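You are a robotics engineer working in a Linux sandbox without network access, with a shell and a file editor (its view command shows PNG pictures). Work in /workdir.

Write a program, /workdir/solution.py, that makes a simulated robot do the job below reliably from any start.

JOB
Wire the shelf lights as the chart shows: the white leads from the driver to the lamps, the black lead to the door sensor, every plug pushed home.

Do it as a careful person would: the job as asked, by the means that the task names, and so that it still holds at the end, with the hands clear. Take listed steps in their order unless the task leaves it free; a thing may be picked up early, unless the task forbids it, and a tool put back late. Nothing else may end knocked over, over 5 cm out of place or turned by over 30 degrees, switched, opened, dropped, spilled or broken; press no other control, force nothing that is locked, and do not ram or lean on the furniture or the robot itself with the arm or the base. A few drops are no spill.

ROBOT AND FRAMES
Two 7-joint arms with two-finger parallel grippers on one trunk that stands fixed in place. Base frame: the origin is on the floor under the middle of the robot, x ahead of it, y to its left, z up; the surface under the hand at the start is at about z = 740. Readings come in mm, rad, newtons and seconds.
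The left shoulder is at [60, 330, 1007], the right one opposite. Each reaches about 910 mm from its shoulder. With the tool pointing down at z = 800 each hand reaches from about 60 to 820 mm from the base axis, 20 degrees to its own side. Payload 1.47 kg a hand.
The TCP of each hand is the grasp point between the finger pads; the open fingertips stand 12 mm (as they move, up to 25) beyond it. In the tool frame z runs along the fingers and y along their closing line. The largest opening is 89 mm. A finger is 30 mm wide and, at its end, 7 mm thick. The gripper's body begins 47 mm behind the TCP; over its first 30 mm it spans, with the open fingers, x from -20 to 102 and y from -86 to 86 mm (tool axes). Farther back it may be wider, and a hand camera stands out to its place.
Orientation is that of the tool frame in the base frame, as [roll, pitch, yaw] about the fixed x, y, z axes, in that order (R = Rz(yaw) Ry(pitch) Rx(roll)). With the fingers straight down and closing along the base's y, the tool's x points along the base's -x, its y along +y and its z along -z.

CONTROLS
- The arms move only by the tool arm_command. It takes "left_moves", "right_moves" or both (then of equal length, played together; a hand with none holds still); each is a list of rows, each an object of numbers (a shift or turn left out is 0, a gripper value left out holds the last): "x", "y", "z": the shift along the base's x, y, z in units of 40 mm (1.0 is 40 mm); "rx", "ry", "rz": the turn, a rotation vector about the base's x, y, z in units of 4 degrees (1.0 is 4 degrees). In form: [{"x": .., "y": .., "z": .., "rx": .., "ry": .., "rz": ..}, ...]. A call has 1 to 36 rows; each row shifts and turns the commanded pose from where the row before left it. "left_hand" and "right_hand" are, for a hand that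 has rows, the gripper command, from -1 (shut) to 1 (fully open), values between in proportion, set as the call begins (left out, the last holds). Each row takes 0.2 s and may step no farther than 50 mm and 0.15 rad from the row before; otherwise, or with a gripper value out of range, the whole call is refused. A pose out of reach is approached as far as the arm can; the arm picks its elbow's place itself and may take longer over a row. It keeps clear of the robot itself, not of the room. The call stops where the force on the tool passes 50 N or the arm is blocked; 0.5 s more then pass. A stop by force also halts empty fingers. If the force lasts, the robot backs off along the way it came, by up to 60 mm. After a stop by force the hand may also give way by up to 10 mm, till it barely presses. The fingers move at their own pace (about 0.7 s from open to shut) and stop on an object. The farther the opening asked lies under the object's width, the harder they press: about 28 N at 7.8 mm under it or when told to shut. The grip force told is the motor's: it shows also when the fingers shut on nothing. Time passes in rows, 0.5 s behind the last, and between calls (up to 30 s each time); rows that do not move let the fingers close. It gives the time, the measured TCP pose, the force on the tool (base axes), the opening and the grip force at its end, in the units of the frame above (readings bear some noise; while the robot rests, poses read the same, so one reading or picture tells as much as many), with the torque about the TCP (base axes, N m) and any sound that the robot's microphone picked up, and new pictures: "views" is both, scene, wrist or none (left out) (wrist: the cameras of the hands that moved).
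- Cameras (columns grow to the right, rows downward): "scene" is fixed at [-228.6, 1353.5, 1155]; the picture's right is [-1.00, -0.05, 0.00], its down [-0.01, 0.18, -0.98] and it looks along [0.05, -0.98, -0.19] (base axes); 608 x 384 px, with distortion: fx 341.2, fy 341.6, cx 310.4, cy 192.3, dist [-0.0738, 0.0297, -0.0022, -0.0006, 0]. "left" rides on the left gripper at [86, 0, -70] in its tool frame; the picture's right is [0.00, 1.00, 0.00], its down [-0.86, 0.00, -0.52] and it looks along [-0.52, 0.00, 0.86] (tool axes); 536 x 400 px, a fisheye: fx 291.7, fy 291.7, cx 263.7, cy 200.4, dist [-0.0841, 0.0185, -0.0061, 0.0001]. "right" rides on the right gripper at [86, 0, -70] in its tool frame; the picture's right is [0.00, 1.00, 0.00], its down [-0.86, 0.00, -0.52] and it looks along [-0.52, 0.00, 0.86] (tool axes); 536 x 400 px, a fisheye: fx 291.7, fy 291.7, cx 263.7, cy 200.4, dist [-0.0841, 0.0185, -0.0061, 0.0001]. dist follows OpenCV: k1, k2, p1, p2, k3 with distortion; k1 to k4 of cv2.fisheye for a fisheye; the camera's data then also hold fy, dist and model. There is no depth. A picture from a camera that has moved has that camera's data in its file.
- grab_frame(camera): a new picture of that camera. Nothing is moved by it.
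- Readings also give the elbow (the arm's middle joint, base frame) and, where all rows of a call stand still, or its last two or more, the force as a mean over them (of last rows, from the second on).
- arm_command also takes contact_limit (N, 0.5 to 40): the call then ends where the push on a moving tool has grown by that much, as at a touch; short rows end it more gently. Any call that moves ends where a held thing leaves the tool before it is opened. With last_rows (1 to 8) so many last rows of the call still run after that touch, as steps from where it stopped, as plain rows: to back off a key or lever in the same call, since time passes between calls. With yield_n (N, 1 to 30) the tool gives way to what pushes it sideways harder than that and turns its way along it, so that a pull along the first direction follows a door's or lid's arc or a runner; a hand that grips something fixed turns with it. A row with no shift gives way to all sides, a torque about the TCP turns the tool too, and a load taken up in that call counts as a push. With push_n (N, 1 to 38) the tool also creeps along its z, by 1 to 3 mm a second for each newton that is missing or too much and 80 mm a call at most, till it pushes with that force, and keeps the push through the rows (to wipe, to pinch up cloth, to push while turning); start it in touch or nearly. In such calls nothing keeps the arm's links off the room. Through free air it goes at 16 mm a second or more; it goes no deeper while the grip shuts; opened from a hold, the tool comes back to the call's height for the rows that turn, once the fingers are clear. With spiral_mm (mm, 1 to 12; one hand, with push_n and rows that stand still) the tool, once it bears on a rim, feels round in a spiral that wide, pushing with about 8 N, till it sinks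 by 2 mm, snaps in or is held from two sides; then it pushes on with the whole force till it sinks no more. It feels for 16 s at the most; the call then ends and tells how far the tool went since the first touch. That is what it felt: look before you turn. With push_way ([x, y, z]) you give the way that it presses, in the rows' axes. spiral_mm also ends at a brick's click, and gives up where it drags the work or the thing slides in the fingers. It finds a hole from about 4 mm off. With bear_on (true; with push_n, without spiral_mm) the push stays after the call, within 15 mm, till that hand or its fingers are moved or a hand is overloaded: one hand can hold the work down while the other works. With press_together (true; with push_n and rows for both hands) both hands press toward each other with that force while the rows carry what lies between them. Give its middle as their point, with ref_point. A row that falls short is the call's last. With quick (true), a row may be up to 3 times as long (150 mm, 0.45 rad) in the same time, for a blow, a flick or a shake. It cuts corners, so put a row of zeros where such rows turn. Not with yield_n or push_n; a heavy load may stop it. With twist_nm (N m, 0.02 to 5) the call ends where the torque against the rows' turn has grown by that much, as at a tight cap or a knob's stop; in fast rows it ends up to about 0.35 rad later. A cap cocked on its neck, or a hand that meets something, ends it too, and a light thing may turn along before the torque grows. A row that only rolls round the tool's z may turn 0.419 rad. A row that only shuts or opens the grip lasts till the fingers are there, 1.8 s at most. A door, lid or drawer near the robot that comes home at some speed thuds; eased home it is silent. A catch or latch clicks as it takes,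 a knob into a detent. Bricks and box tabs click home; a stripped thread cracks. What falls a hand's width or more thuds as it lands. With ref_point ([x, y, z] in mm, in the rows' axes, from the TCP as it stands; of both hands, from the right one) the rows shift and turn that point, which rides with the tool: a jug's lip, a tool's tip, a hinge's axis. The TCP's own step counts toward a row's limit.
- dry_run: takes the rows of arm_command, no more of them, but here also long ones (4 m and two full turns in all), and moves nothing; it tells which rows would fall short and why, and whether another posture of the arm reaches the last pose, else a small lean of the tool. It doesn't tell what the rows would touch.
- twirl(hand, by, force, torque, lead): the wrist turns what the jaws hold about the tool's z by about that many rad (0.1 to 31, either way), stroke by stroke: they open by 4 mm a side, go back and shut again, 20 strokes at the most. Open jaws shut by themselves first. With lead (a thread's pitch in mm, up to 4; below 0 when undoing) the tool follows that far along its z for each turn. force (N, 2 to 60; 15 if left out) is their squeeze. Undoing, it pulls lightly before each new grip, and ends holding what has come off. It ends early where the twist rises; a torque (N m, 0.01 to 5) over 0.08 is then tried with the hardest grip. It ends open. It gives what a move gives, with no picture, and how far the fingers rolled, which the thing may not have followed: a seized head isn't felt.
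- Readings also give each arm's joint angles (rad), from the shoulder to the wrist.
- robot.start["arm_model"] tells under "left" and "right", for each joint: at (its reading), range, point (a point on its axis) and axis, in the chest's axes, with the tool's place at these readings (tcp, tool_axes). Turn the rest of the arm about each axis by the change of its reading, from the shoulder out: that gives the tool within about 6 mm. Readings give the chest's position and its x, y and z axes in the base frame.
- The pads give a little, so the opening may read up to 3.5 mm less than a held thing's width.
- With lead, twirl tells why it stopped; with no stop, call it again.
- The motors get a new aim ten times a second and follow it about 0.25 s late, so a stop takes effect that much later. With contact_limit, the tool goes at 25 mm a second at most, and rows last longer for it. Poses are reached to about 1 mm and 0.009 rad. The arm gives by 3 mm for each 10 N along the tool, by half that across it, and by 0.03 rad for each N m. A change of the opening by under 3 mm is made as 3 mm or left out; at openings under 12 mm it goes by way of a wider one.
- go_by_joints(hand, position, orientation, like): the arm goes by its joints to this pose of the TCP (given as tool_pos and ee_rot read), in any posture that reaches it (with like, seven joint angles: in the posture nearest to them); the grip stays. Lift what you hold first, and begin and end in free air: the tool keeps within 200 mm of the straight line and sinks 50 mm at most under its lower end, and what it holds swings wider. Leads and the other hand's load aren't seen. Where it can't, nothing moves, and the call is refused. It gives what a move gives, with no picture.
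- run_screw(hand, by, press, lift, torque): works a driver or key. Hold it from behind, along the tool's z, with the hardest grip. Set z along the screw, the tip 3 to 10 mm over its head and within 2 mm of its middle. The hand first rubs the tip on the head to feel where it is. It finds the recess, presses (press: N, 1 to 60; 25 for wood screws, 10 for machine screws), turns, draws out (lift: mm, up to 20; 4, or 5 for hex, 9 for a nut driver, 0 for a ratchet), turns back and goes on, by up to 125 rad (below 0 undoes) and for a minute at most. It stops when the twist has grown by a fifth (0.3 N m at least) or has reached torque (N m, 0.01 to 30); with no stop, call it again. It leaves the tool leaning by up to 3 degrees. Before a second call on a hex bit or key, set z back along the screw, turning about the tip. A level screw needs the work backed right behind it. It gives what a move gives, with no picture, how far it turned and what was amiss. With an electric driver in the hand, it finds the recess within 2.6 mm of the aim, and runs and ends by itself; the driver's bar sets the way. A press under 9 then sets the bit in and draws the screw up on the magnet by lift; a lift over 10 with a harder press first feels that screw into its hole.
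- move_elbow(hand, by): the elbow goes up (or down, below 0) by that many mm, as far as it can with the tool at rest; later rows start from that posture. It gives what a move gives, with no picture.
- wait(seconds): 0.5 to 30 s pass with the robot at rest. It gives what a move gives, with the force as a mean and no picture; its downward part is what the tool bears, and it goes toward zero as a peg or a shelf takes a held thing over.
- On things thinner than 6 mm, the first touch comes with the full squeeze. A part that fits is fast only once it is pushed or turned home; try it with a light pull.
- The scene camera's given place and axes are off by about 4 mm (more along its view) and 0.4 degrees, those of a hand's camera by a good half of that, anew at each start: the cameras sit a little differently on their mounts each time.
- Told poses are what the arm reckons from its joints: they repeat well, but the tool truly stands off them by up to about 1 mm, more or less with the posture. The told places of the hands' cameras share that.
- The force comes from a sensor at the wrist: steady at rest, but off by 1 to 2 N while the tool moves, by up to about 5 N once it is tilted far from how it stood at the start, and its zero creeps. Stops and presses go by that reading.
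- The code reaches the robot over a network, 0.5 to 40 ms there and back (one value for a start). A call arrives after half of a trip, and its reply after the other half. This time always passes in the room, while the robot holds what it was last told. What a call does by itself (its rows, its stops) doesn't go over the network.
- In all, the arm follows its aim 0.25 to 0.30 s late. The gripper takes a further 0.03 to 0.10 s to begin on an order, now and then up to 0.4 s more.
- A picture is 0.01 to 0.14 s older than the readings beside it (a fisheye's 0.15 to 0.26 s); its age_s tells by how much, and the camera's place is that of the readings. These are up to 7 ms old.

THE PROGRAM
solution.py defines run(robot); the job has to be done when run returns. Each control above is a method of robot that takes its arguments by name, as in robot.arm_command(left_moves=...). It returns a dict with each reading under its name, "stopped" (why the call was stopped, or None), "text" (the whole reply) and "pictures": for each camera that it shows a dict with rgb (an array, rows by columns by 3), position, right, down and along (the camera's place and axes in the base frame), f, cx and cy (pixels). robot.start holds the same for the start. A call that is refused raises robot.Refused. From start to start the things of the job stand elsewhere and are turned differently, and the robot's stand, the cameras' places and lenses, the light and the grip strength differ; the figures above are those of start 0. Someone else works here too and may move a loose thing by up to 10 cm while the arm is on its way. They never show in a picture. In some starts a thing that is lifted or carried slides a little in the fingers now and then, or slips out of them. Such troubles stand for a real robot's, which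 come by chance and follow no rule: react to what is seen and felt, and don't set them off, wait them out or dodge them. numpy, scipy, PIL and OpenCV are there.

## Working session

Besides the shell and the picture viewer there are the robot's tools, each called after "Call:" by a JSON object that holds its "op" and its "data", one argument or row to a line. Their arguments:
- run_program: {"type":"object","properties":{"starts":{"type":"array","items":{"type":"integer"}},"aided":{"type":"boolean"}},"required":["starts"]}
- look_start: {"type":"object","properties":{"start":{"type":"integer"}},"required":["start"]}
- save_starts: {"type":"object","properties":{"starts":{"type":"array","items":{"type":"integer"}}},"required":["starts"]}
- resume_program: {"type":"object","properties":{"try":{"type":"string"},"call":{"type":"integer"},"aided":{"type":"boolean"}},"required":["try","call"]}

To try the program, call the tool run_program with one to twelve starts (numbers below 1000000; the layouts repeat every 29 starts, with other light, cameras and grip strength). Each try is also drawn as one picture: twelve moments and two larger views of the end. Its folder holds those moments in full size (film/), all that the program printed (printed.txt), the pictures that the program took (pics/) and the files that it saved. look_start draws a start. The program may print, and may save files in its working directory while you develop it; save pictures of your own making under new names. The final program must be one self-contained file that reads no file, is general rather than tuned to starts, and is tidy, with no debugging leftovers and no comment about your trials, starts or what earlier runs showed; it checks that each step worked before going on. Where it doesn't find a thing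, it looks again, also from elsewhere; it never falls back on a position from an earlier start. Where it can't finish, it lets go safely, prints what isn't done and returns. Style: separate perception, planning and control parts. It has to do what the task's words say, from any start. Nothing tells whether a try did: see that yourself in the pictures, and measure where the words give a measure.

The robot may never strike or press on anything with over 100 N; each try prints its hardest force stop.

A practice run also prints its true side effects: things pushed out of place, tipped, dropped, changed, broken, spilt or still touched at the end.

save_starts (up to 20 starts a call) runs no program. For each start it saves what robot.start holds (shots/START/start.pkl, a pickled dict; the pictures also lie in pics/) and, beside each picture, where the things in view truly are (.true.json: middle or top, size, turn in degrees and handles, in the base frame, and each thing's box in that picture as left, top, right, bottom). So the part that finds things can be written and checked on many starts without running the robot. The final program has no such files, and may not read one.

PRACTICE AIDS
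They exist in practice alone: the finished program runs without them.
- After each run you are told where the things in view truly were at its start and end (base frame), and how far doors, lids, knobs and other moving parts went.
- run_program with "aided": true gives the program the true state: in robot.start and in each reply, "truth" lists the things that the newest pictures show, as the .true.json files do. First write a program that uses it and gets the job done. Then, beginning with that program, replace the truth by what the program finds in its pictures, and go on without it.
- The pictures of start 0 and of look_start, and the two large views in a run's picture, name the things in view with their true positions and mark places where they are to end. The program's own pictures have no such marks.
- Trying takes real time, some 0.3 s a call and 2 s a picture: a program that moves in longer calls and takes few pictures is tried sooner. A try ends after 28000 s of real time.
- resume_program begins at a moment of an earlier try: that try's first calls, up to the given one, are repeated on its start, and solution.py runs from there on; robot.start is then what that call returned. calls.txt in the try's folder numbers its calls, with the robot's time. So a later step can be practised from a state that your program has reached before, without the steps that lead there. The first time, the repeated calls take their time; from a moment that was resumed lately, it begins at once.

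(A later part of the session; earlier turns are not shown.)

View /workdir/tmp/m0.png

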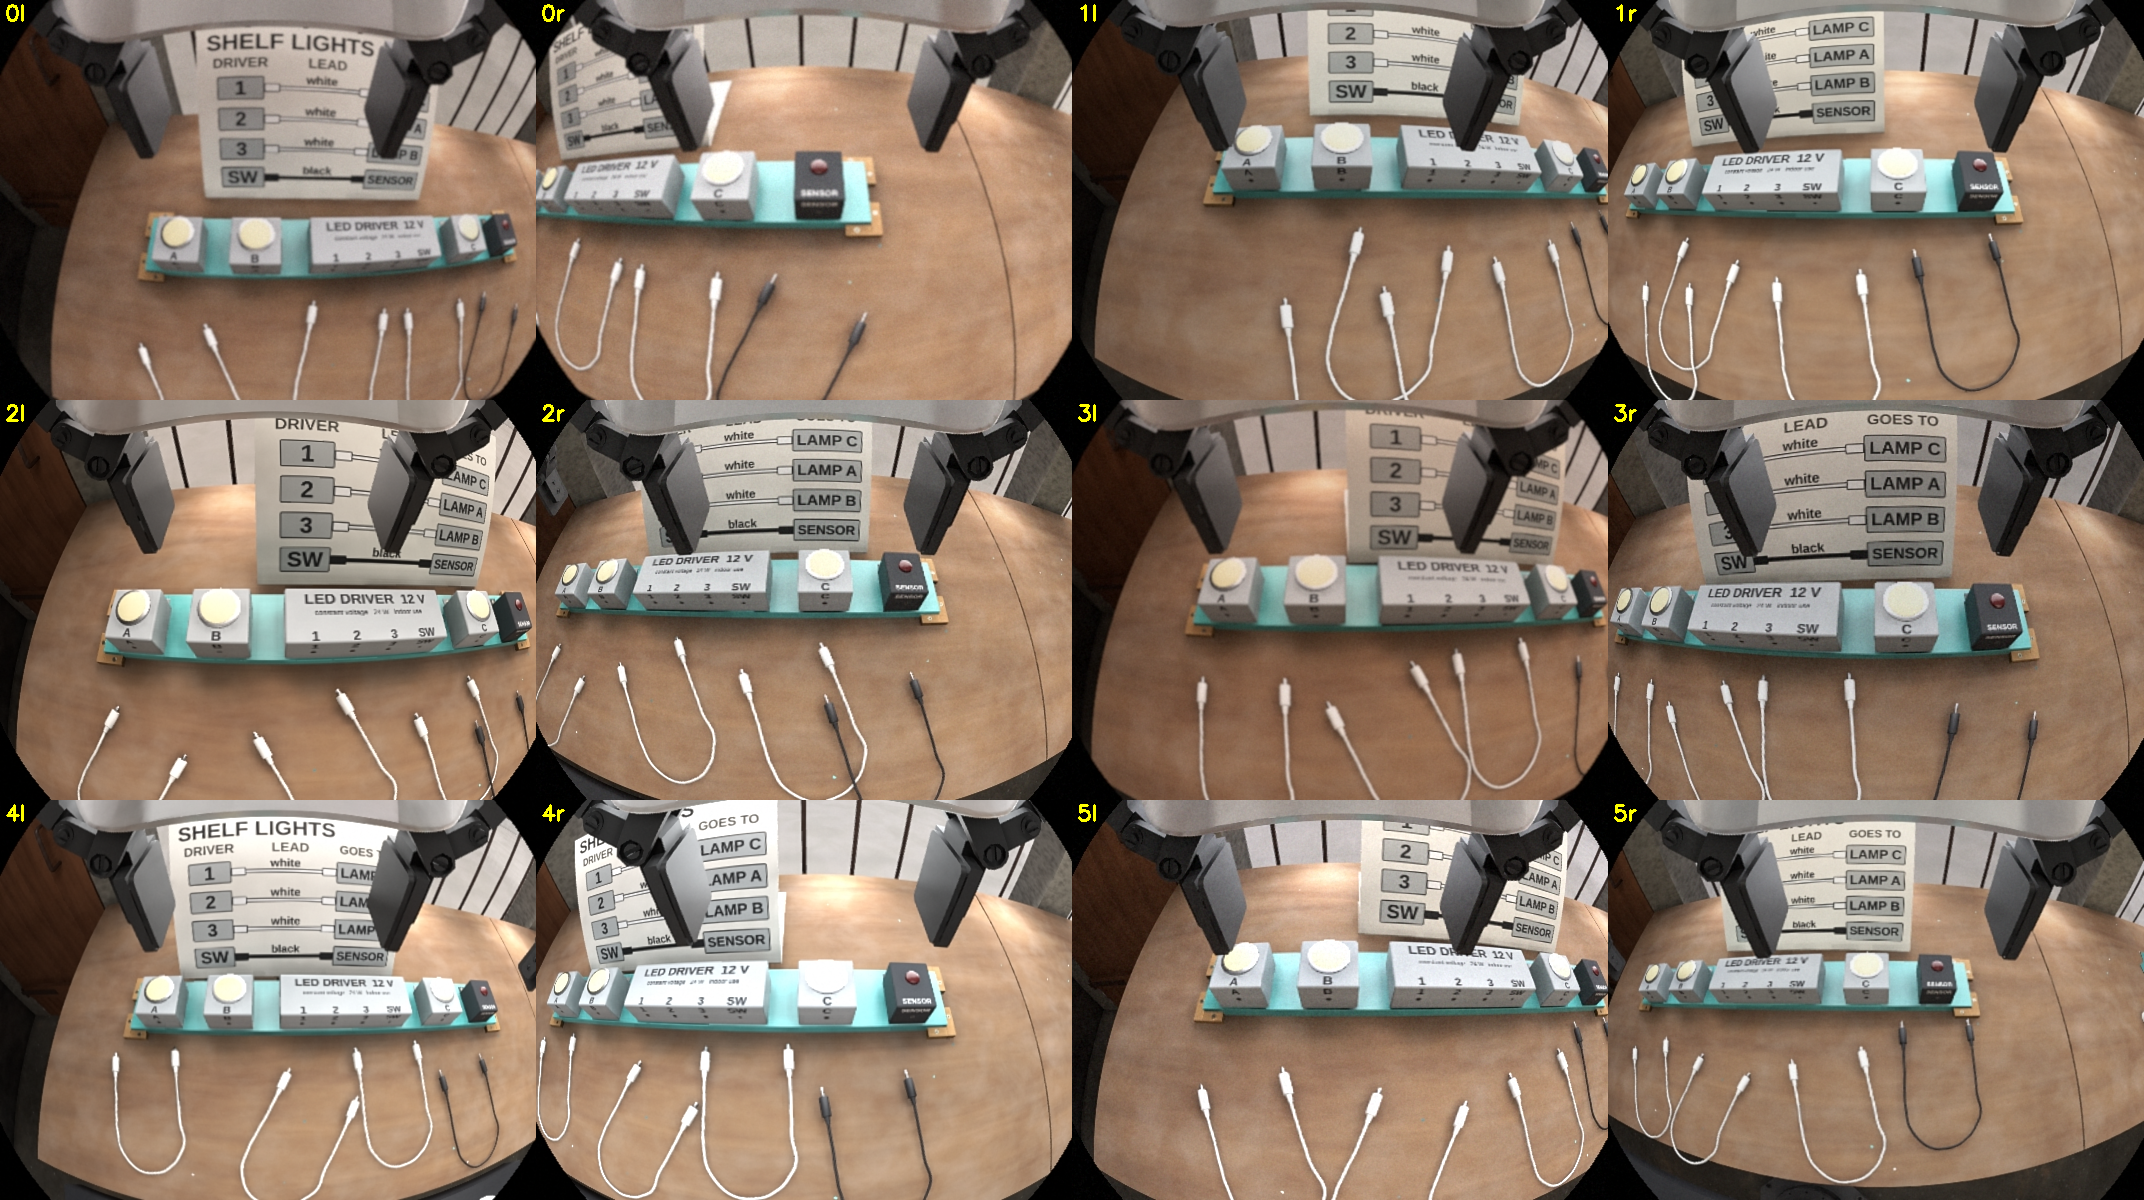

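View /workdir/tmp/m1.png

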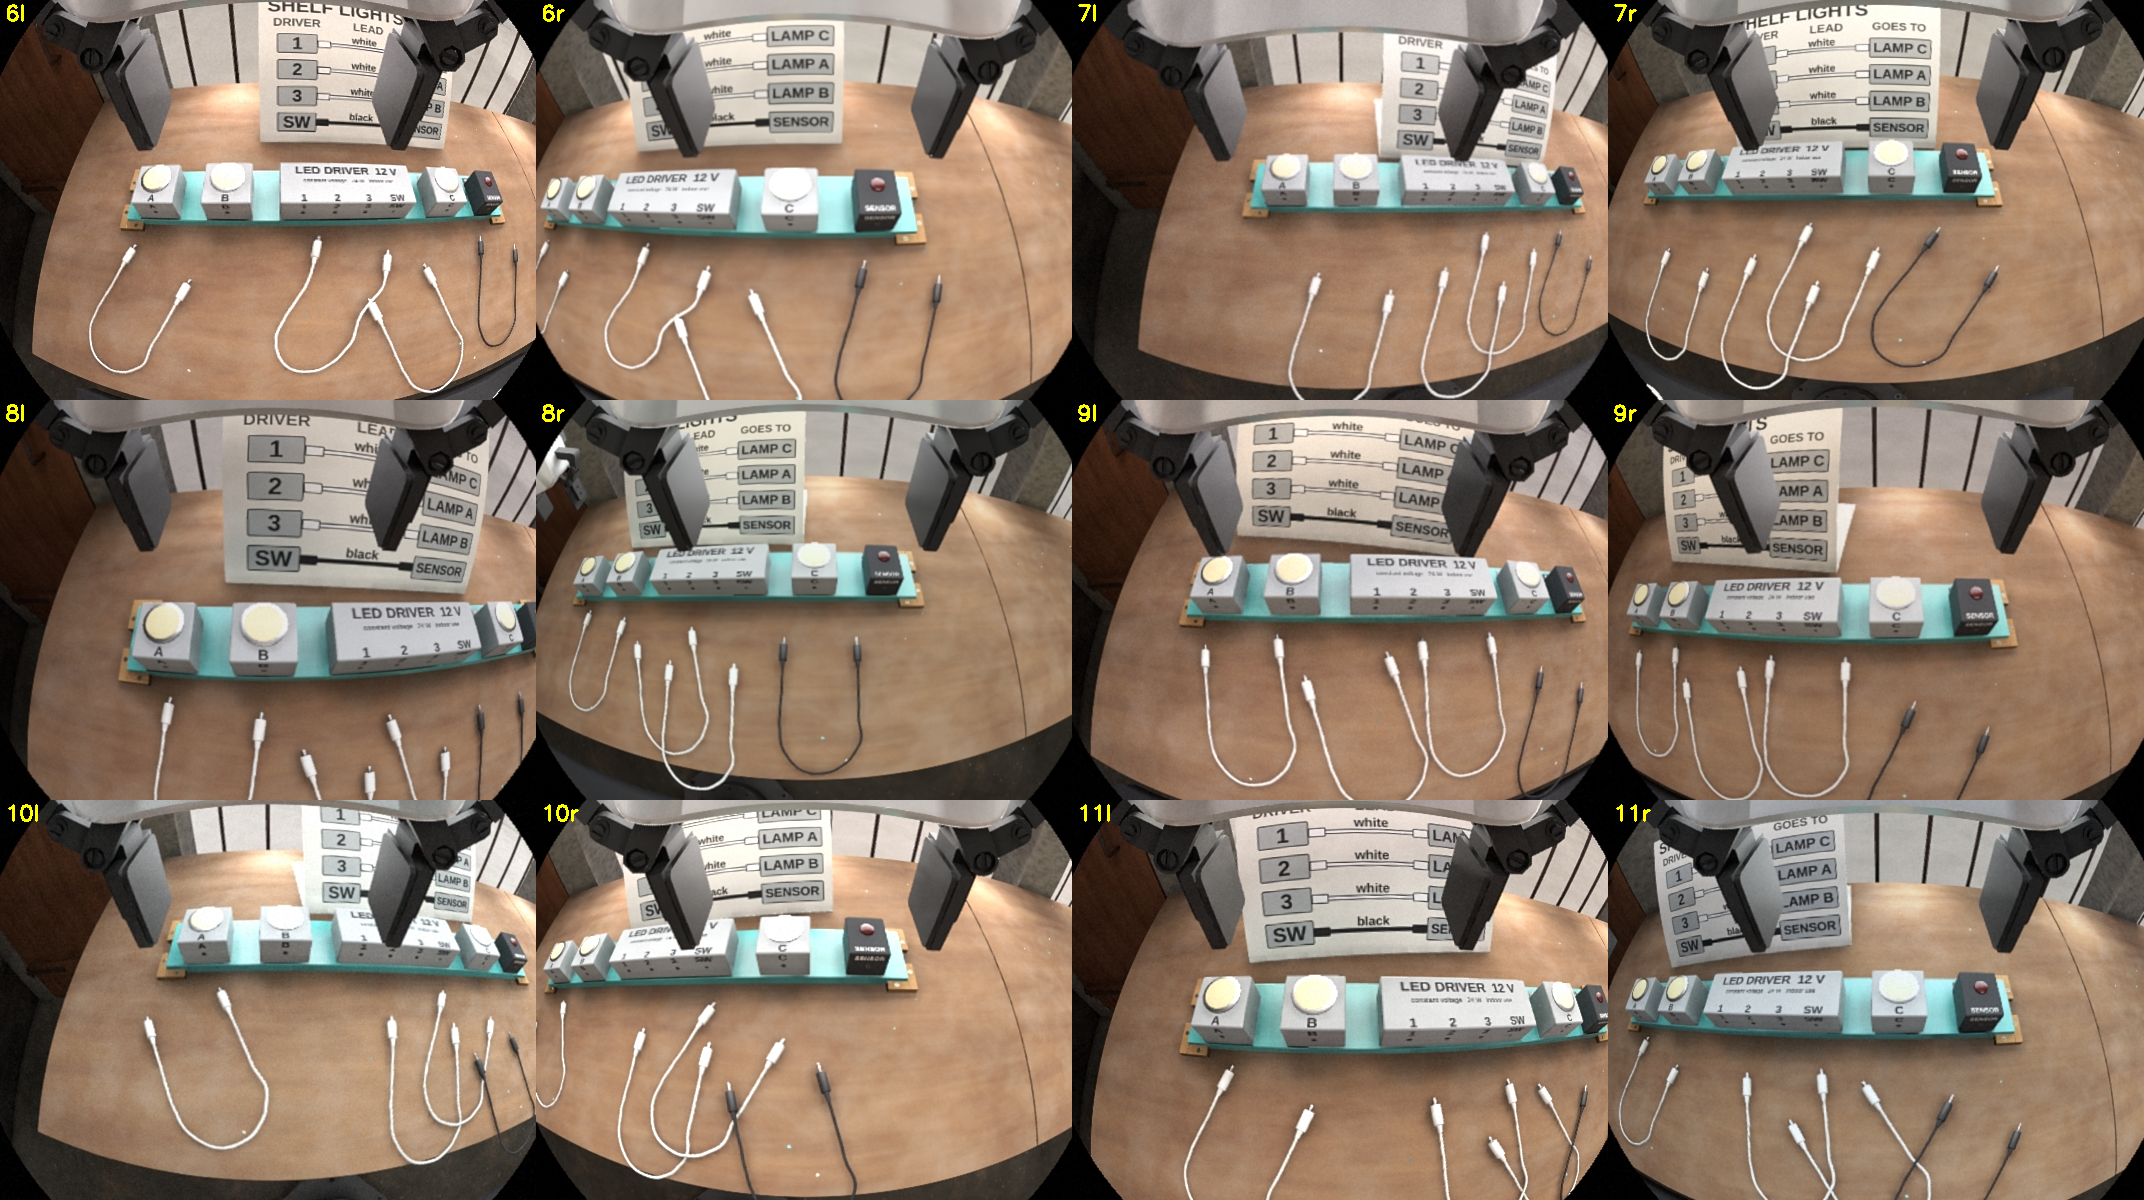

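View /workdir/tmp/m2.png

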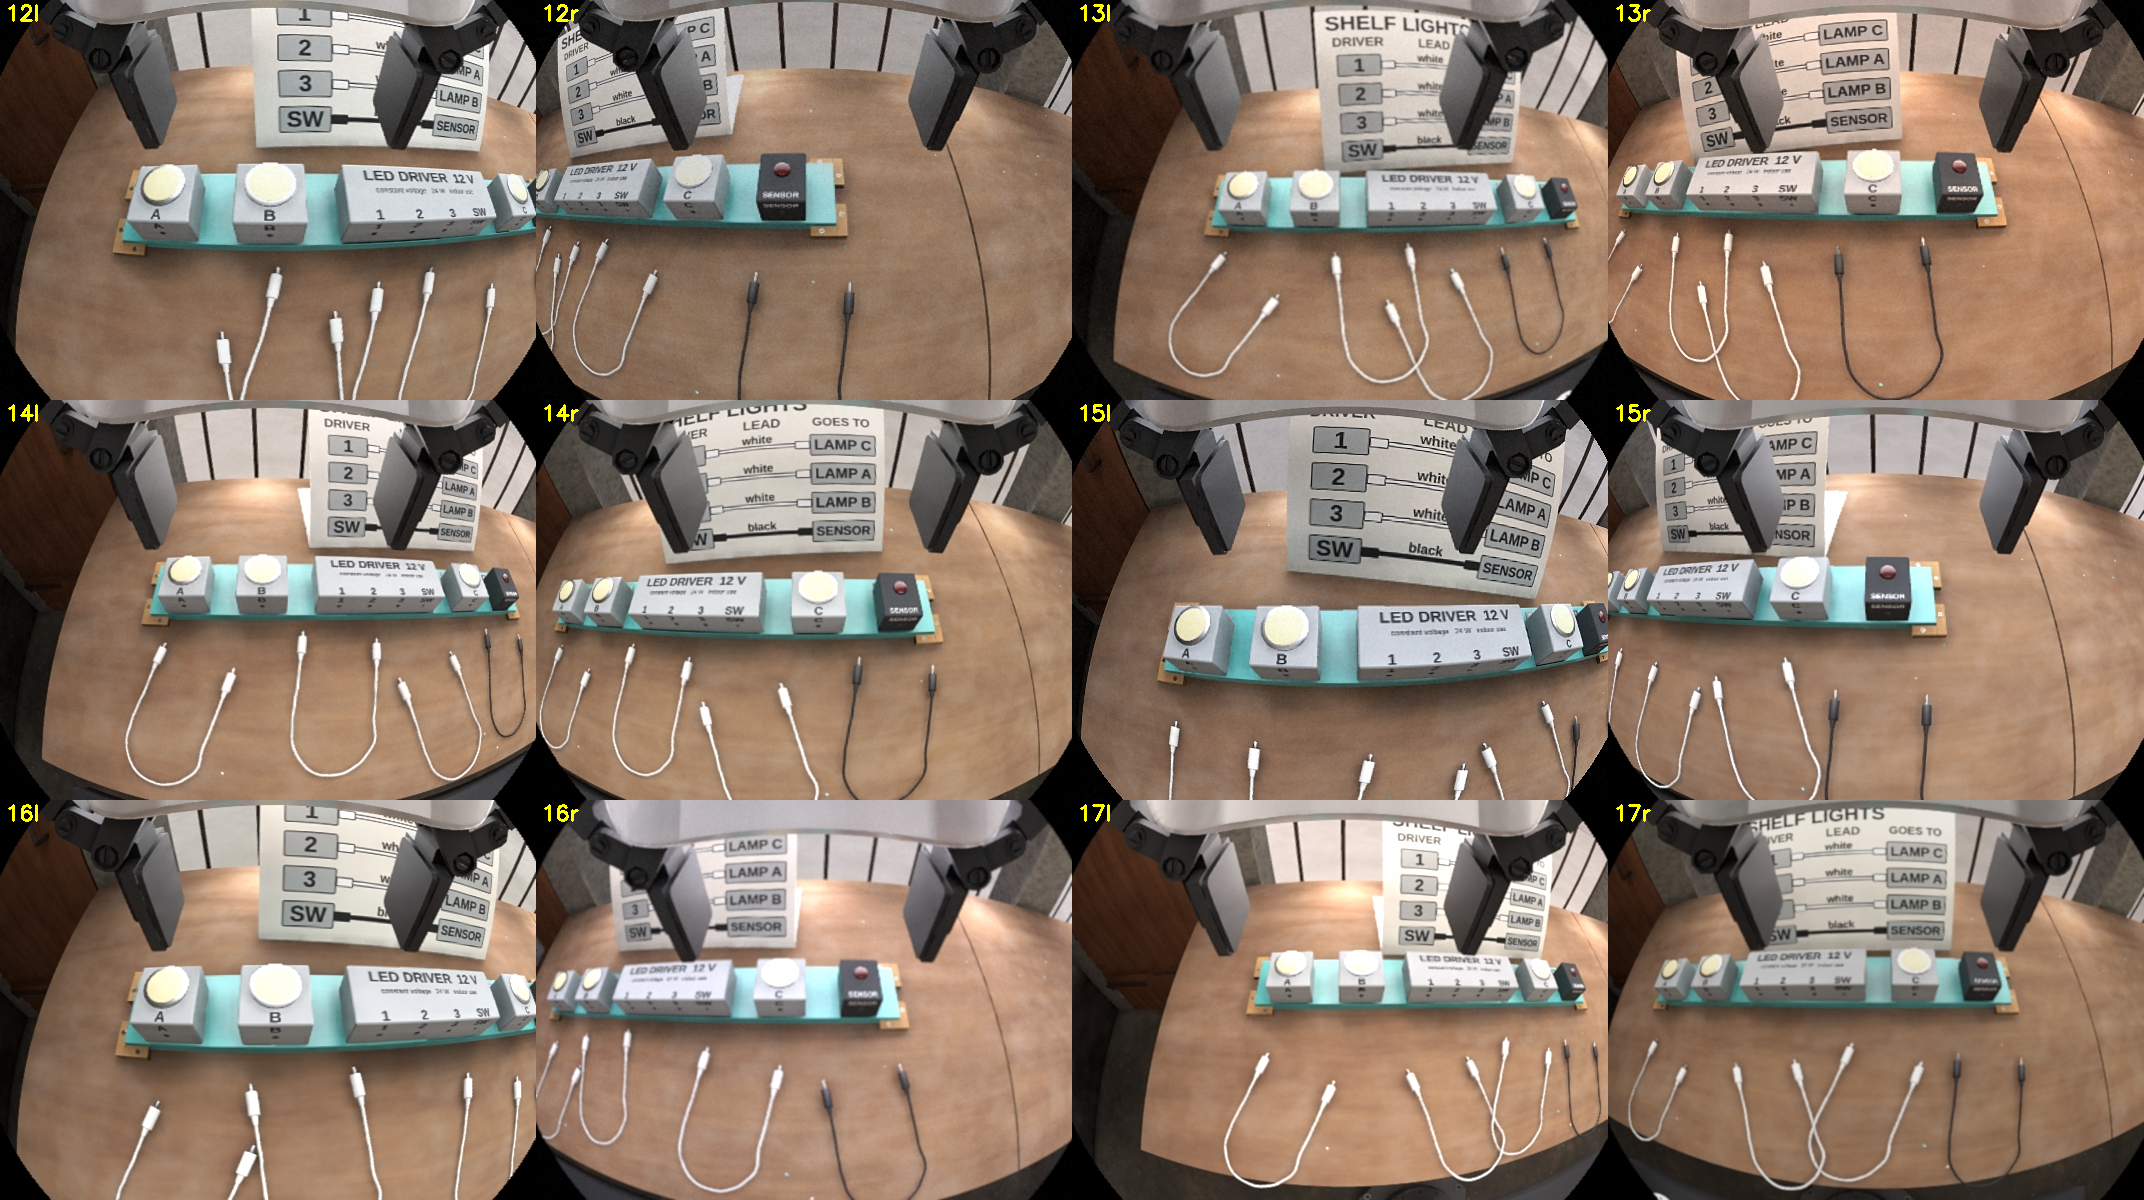

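View /workdir/tmp/m3.png

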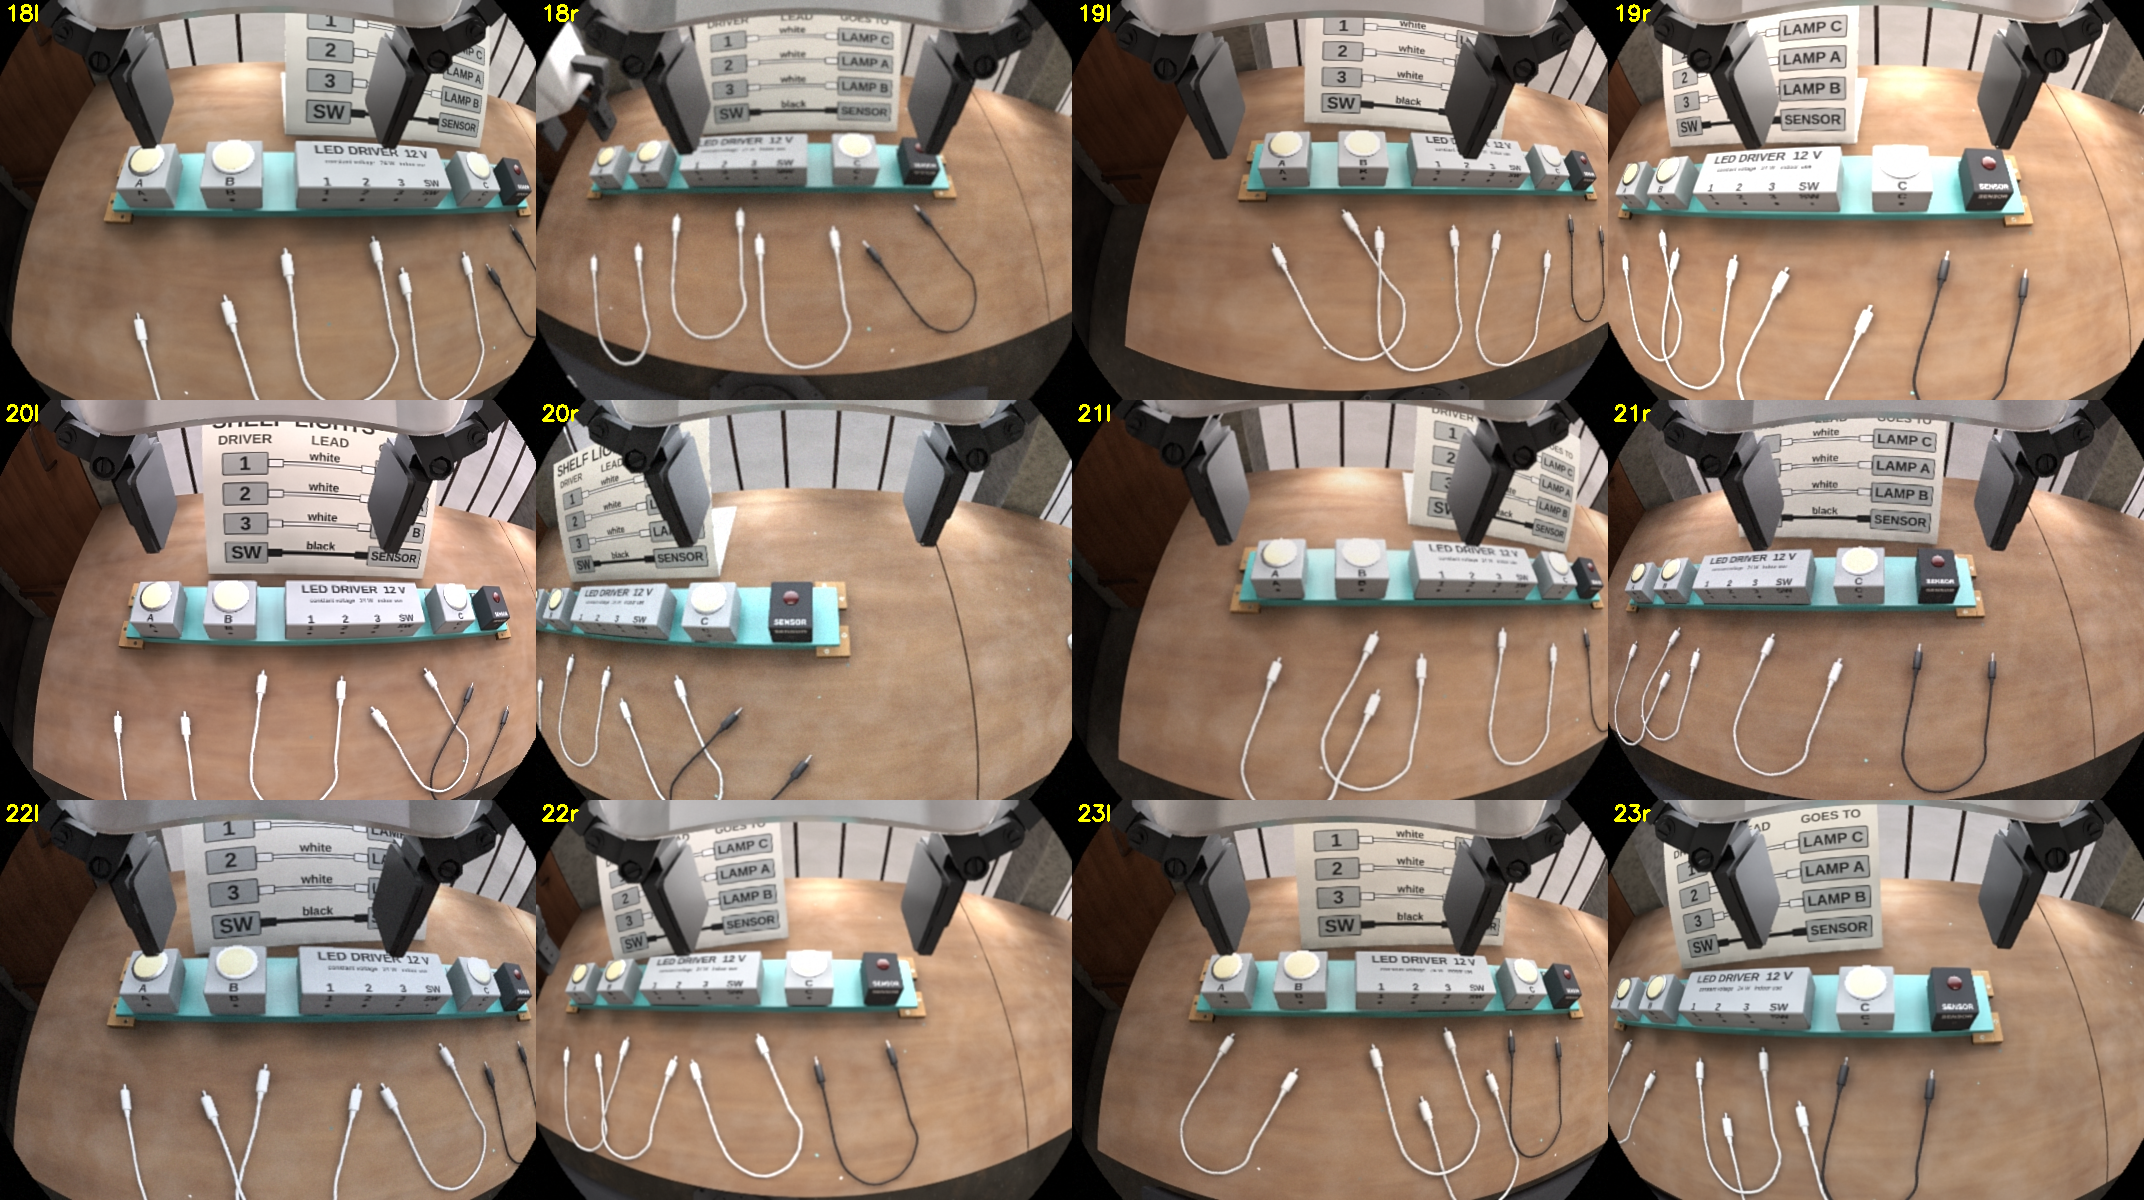

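View /workdir/tmp/m4.png

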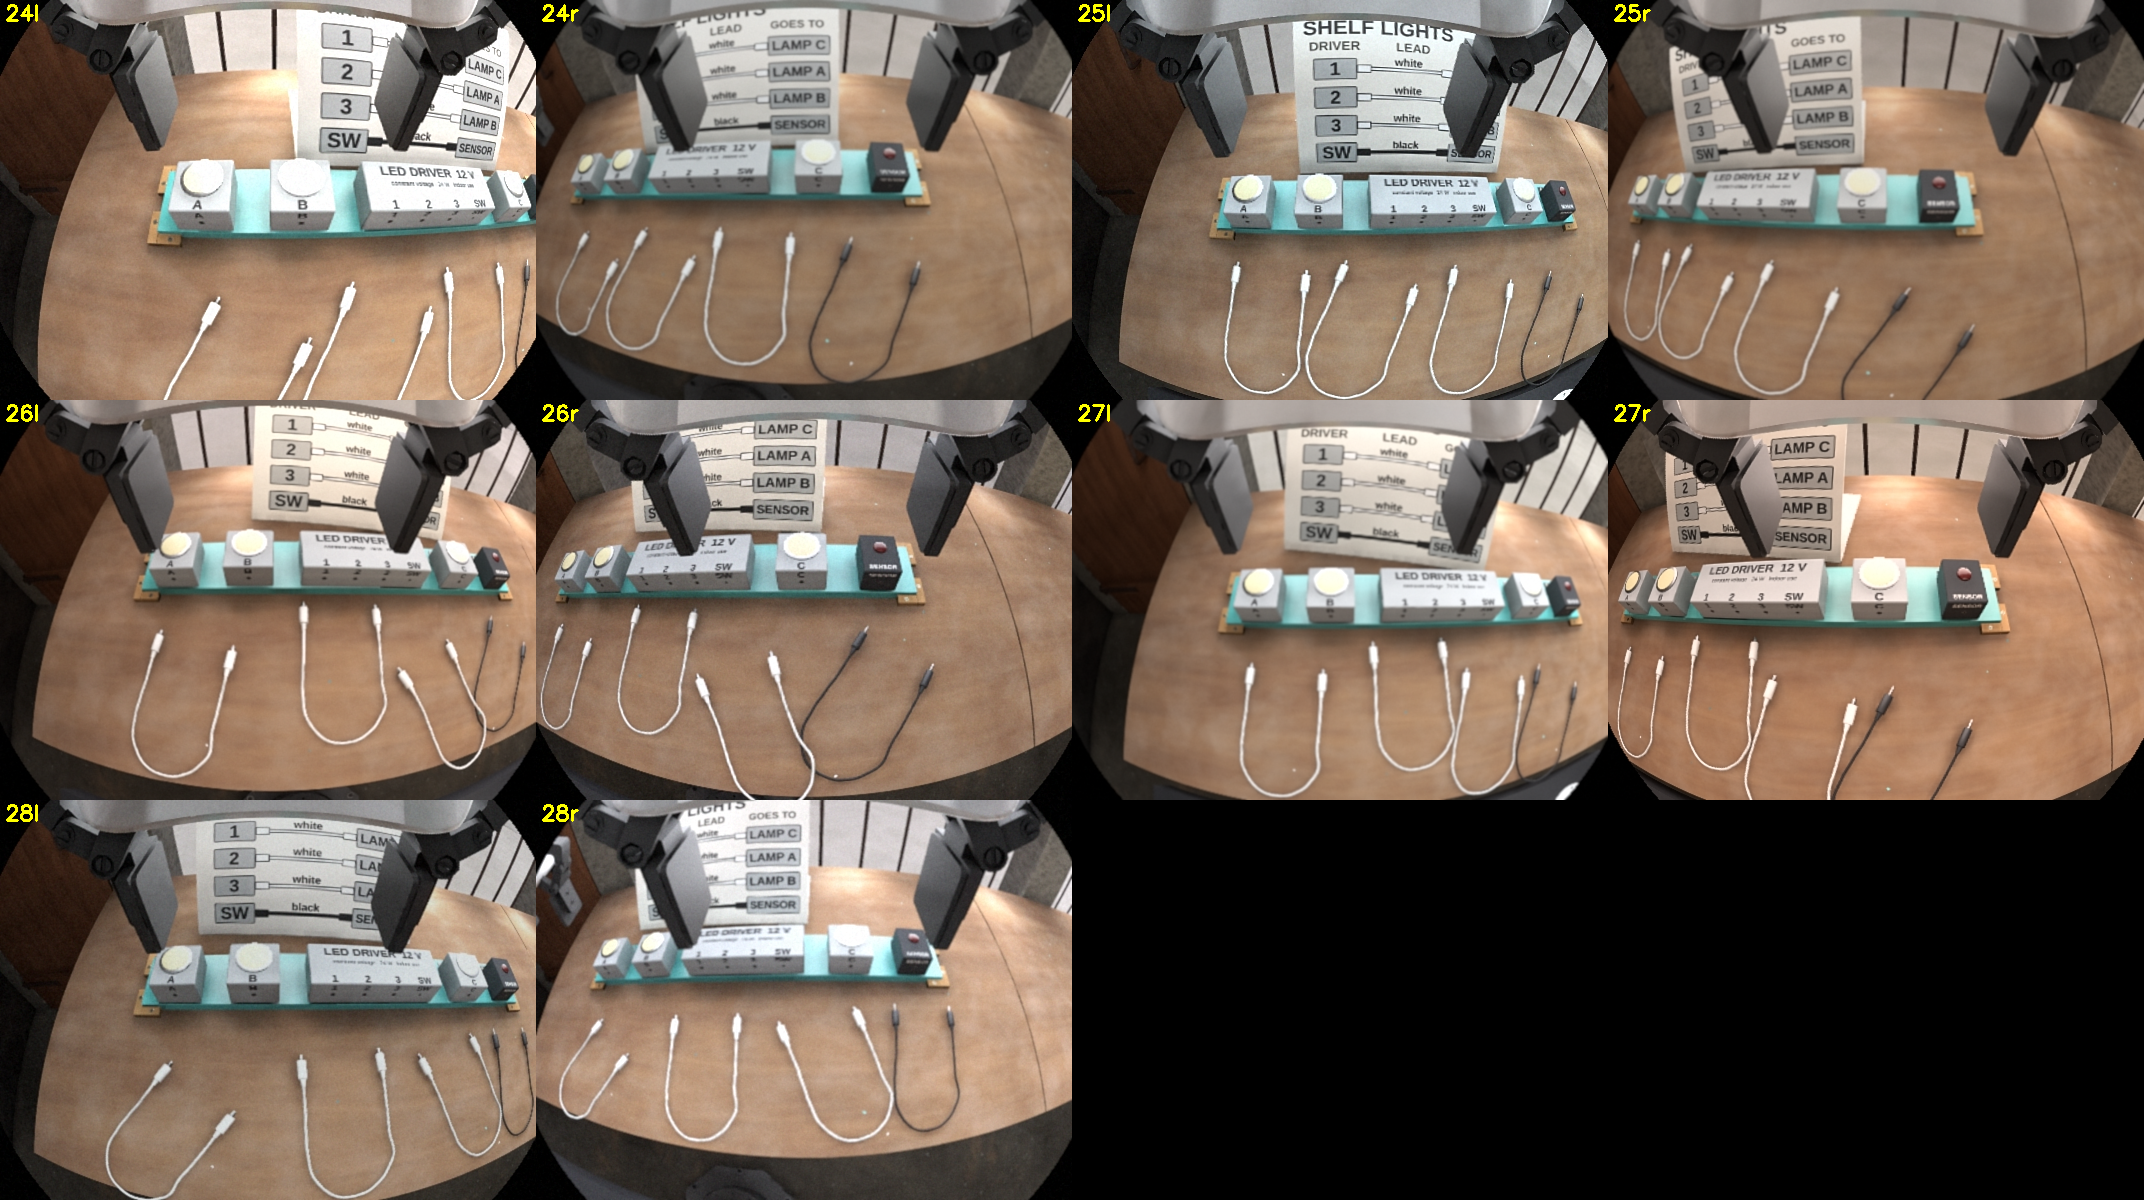

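```bash
cd /workdir; cat > dev/stats.py <<'E'
import json,pickle,numpy as np
for s in range(29):
    T={}
    for c in('left','right','scene'):
        for t in json.load(open(f'shots/{s}/pics/000_{c}.true.json'))['things']:
            T[(t['name'],tuple(t['centre']))]=t
    d=pickle.load(open(f'shots/{s}/start.pkl','rb'))
    pl=[t for t in T.values() if 'plug' in t['name']]
    ch=[t for t in T.values() if 'chart' in t['name']][0]
    print(s,' '.join(f"{t['name'][0]}({t['centre'][0]:.0f},{t['centre'][1]:.0f},{t['centre'][2]:.0f},{t['yaw']+90:.0f})" for t in sorted(pl,key=lambda t:-t['centre'][1])),'chart',ch['centre'],ch['yaw'],set(t['name'] for t in T.values())-{'white lead','white lead plug','black lead','black lead plug','wiring chart'})
    print('     ',d['left_tool_pos'],d['right_tool_pos'],d['left_joint angles'],d['right_joint angles'],d['chest position'], d['pictures']['left']['f'],d['pictures']['right']['f'])
E
python3 dev/stats.py
```

```text
0 w(348,271,746,24) w(396,161,746,24) w(436,5,746,-11) w(413,-113,746,-11) w(407,-161,746,0) w(407,-281,746,-2) b(408,-347,746,-24) b(357,-456,746,-25) chart [744.0, -21.0, 873.0] -90.0 set()
      [457.3, 69.5, 1121.1] [417.5, -397.9, 1020.2] [0.492, 0.009, 0.089, 1.588, -0.002, 1.545, -2.56] [-1.026, -0.525, 0.686, 2.257, 0.335, 1.319, 2.644] [0.1, 0.1, 1007.0] 291.7 291.7Traceback (most recent call last):
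  File "/workdir/dev/stats.py", line 9, in <module>
    ch=[t for t in T.values() if 'chart' in t['name']][0]
       ~~~~~~~~~~~~~~~~~~~~~~~~~~~~~~~~~~~~~~~~~~~~~~~^^^
IndexError: list index out of range
```

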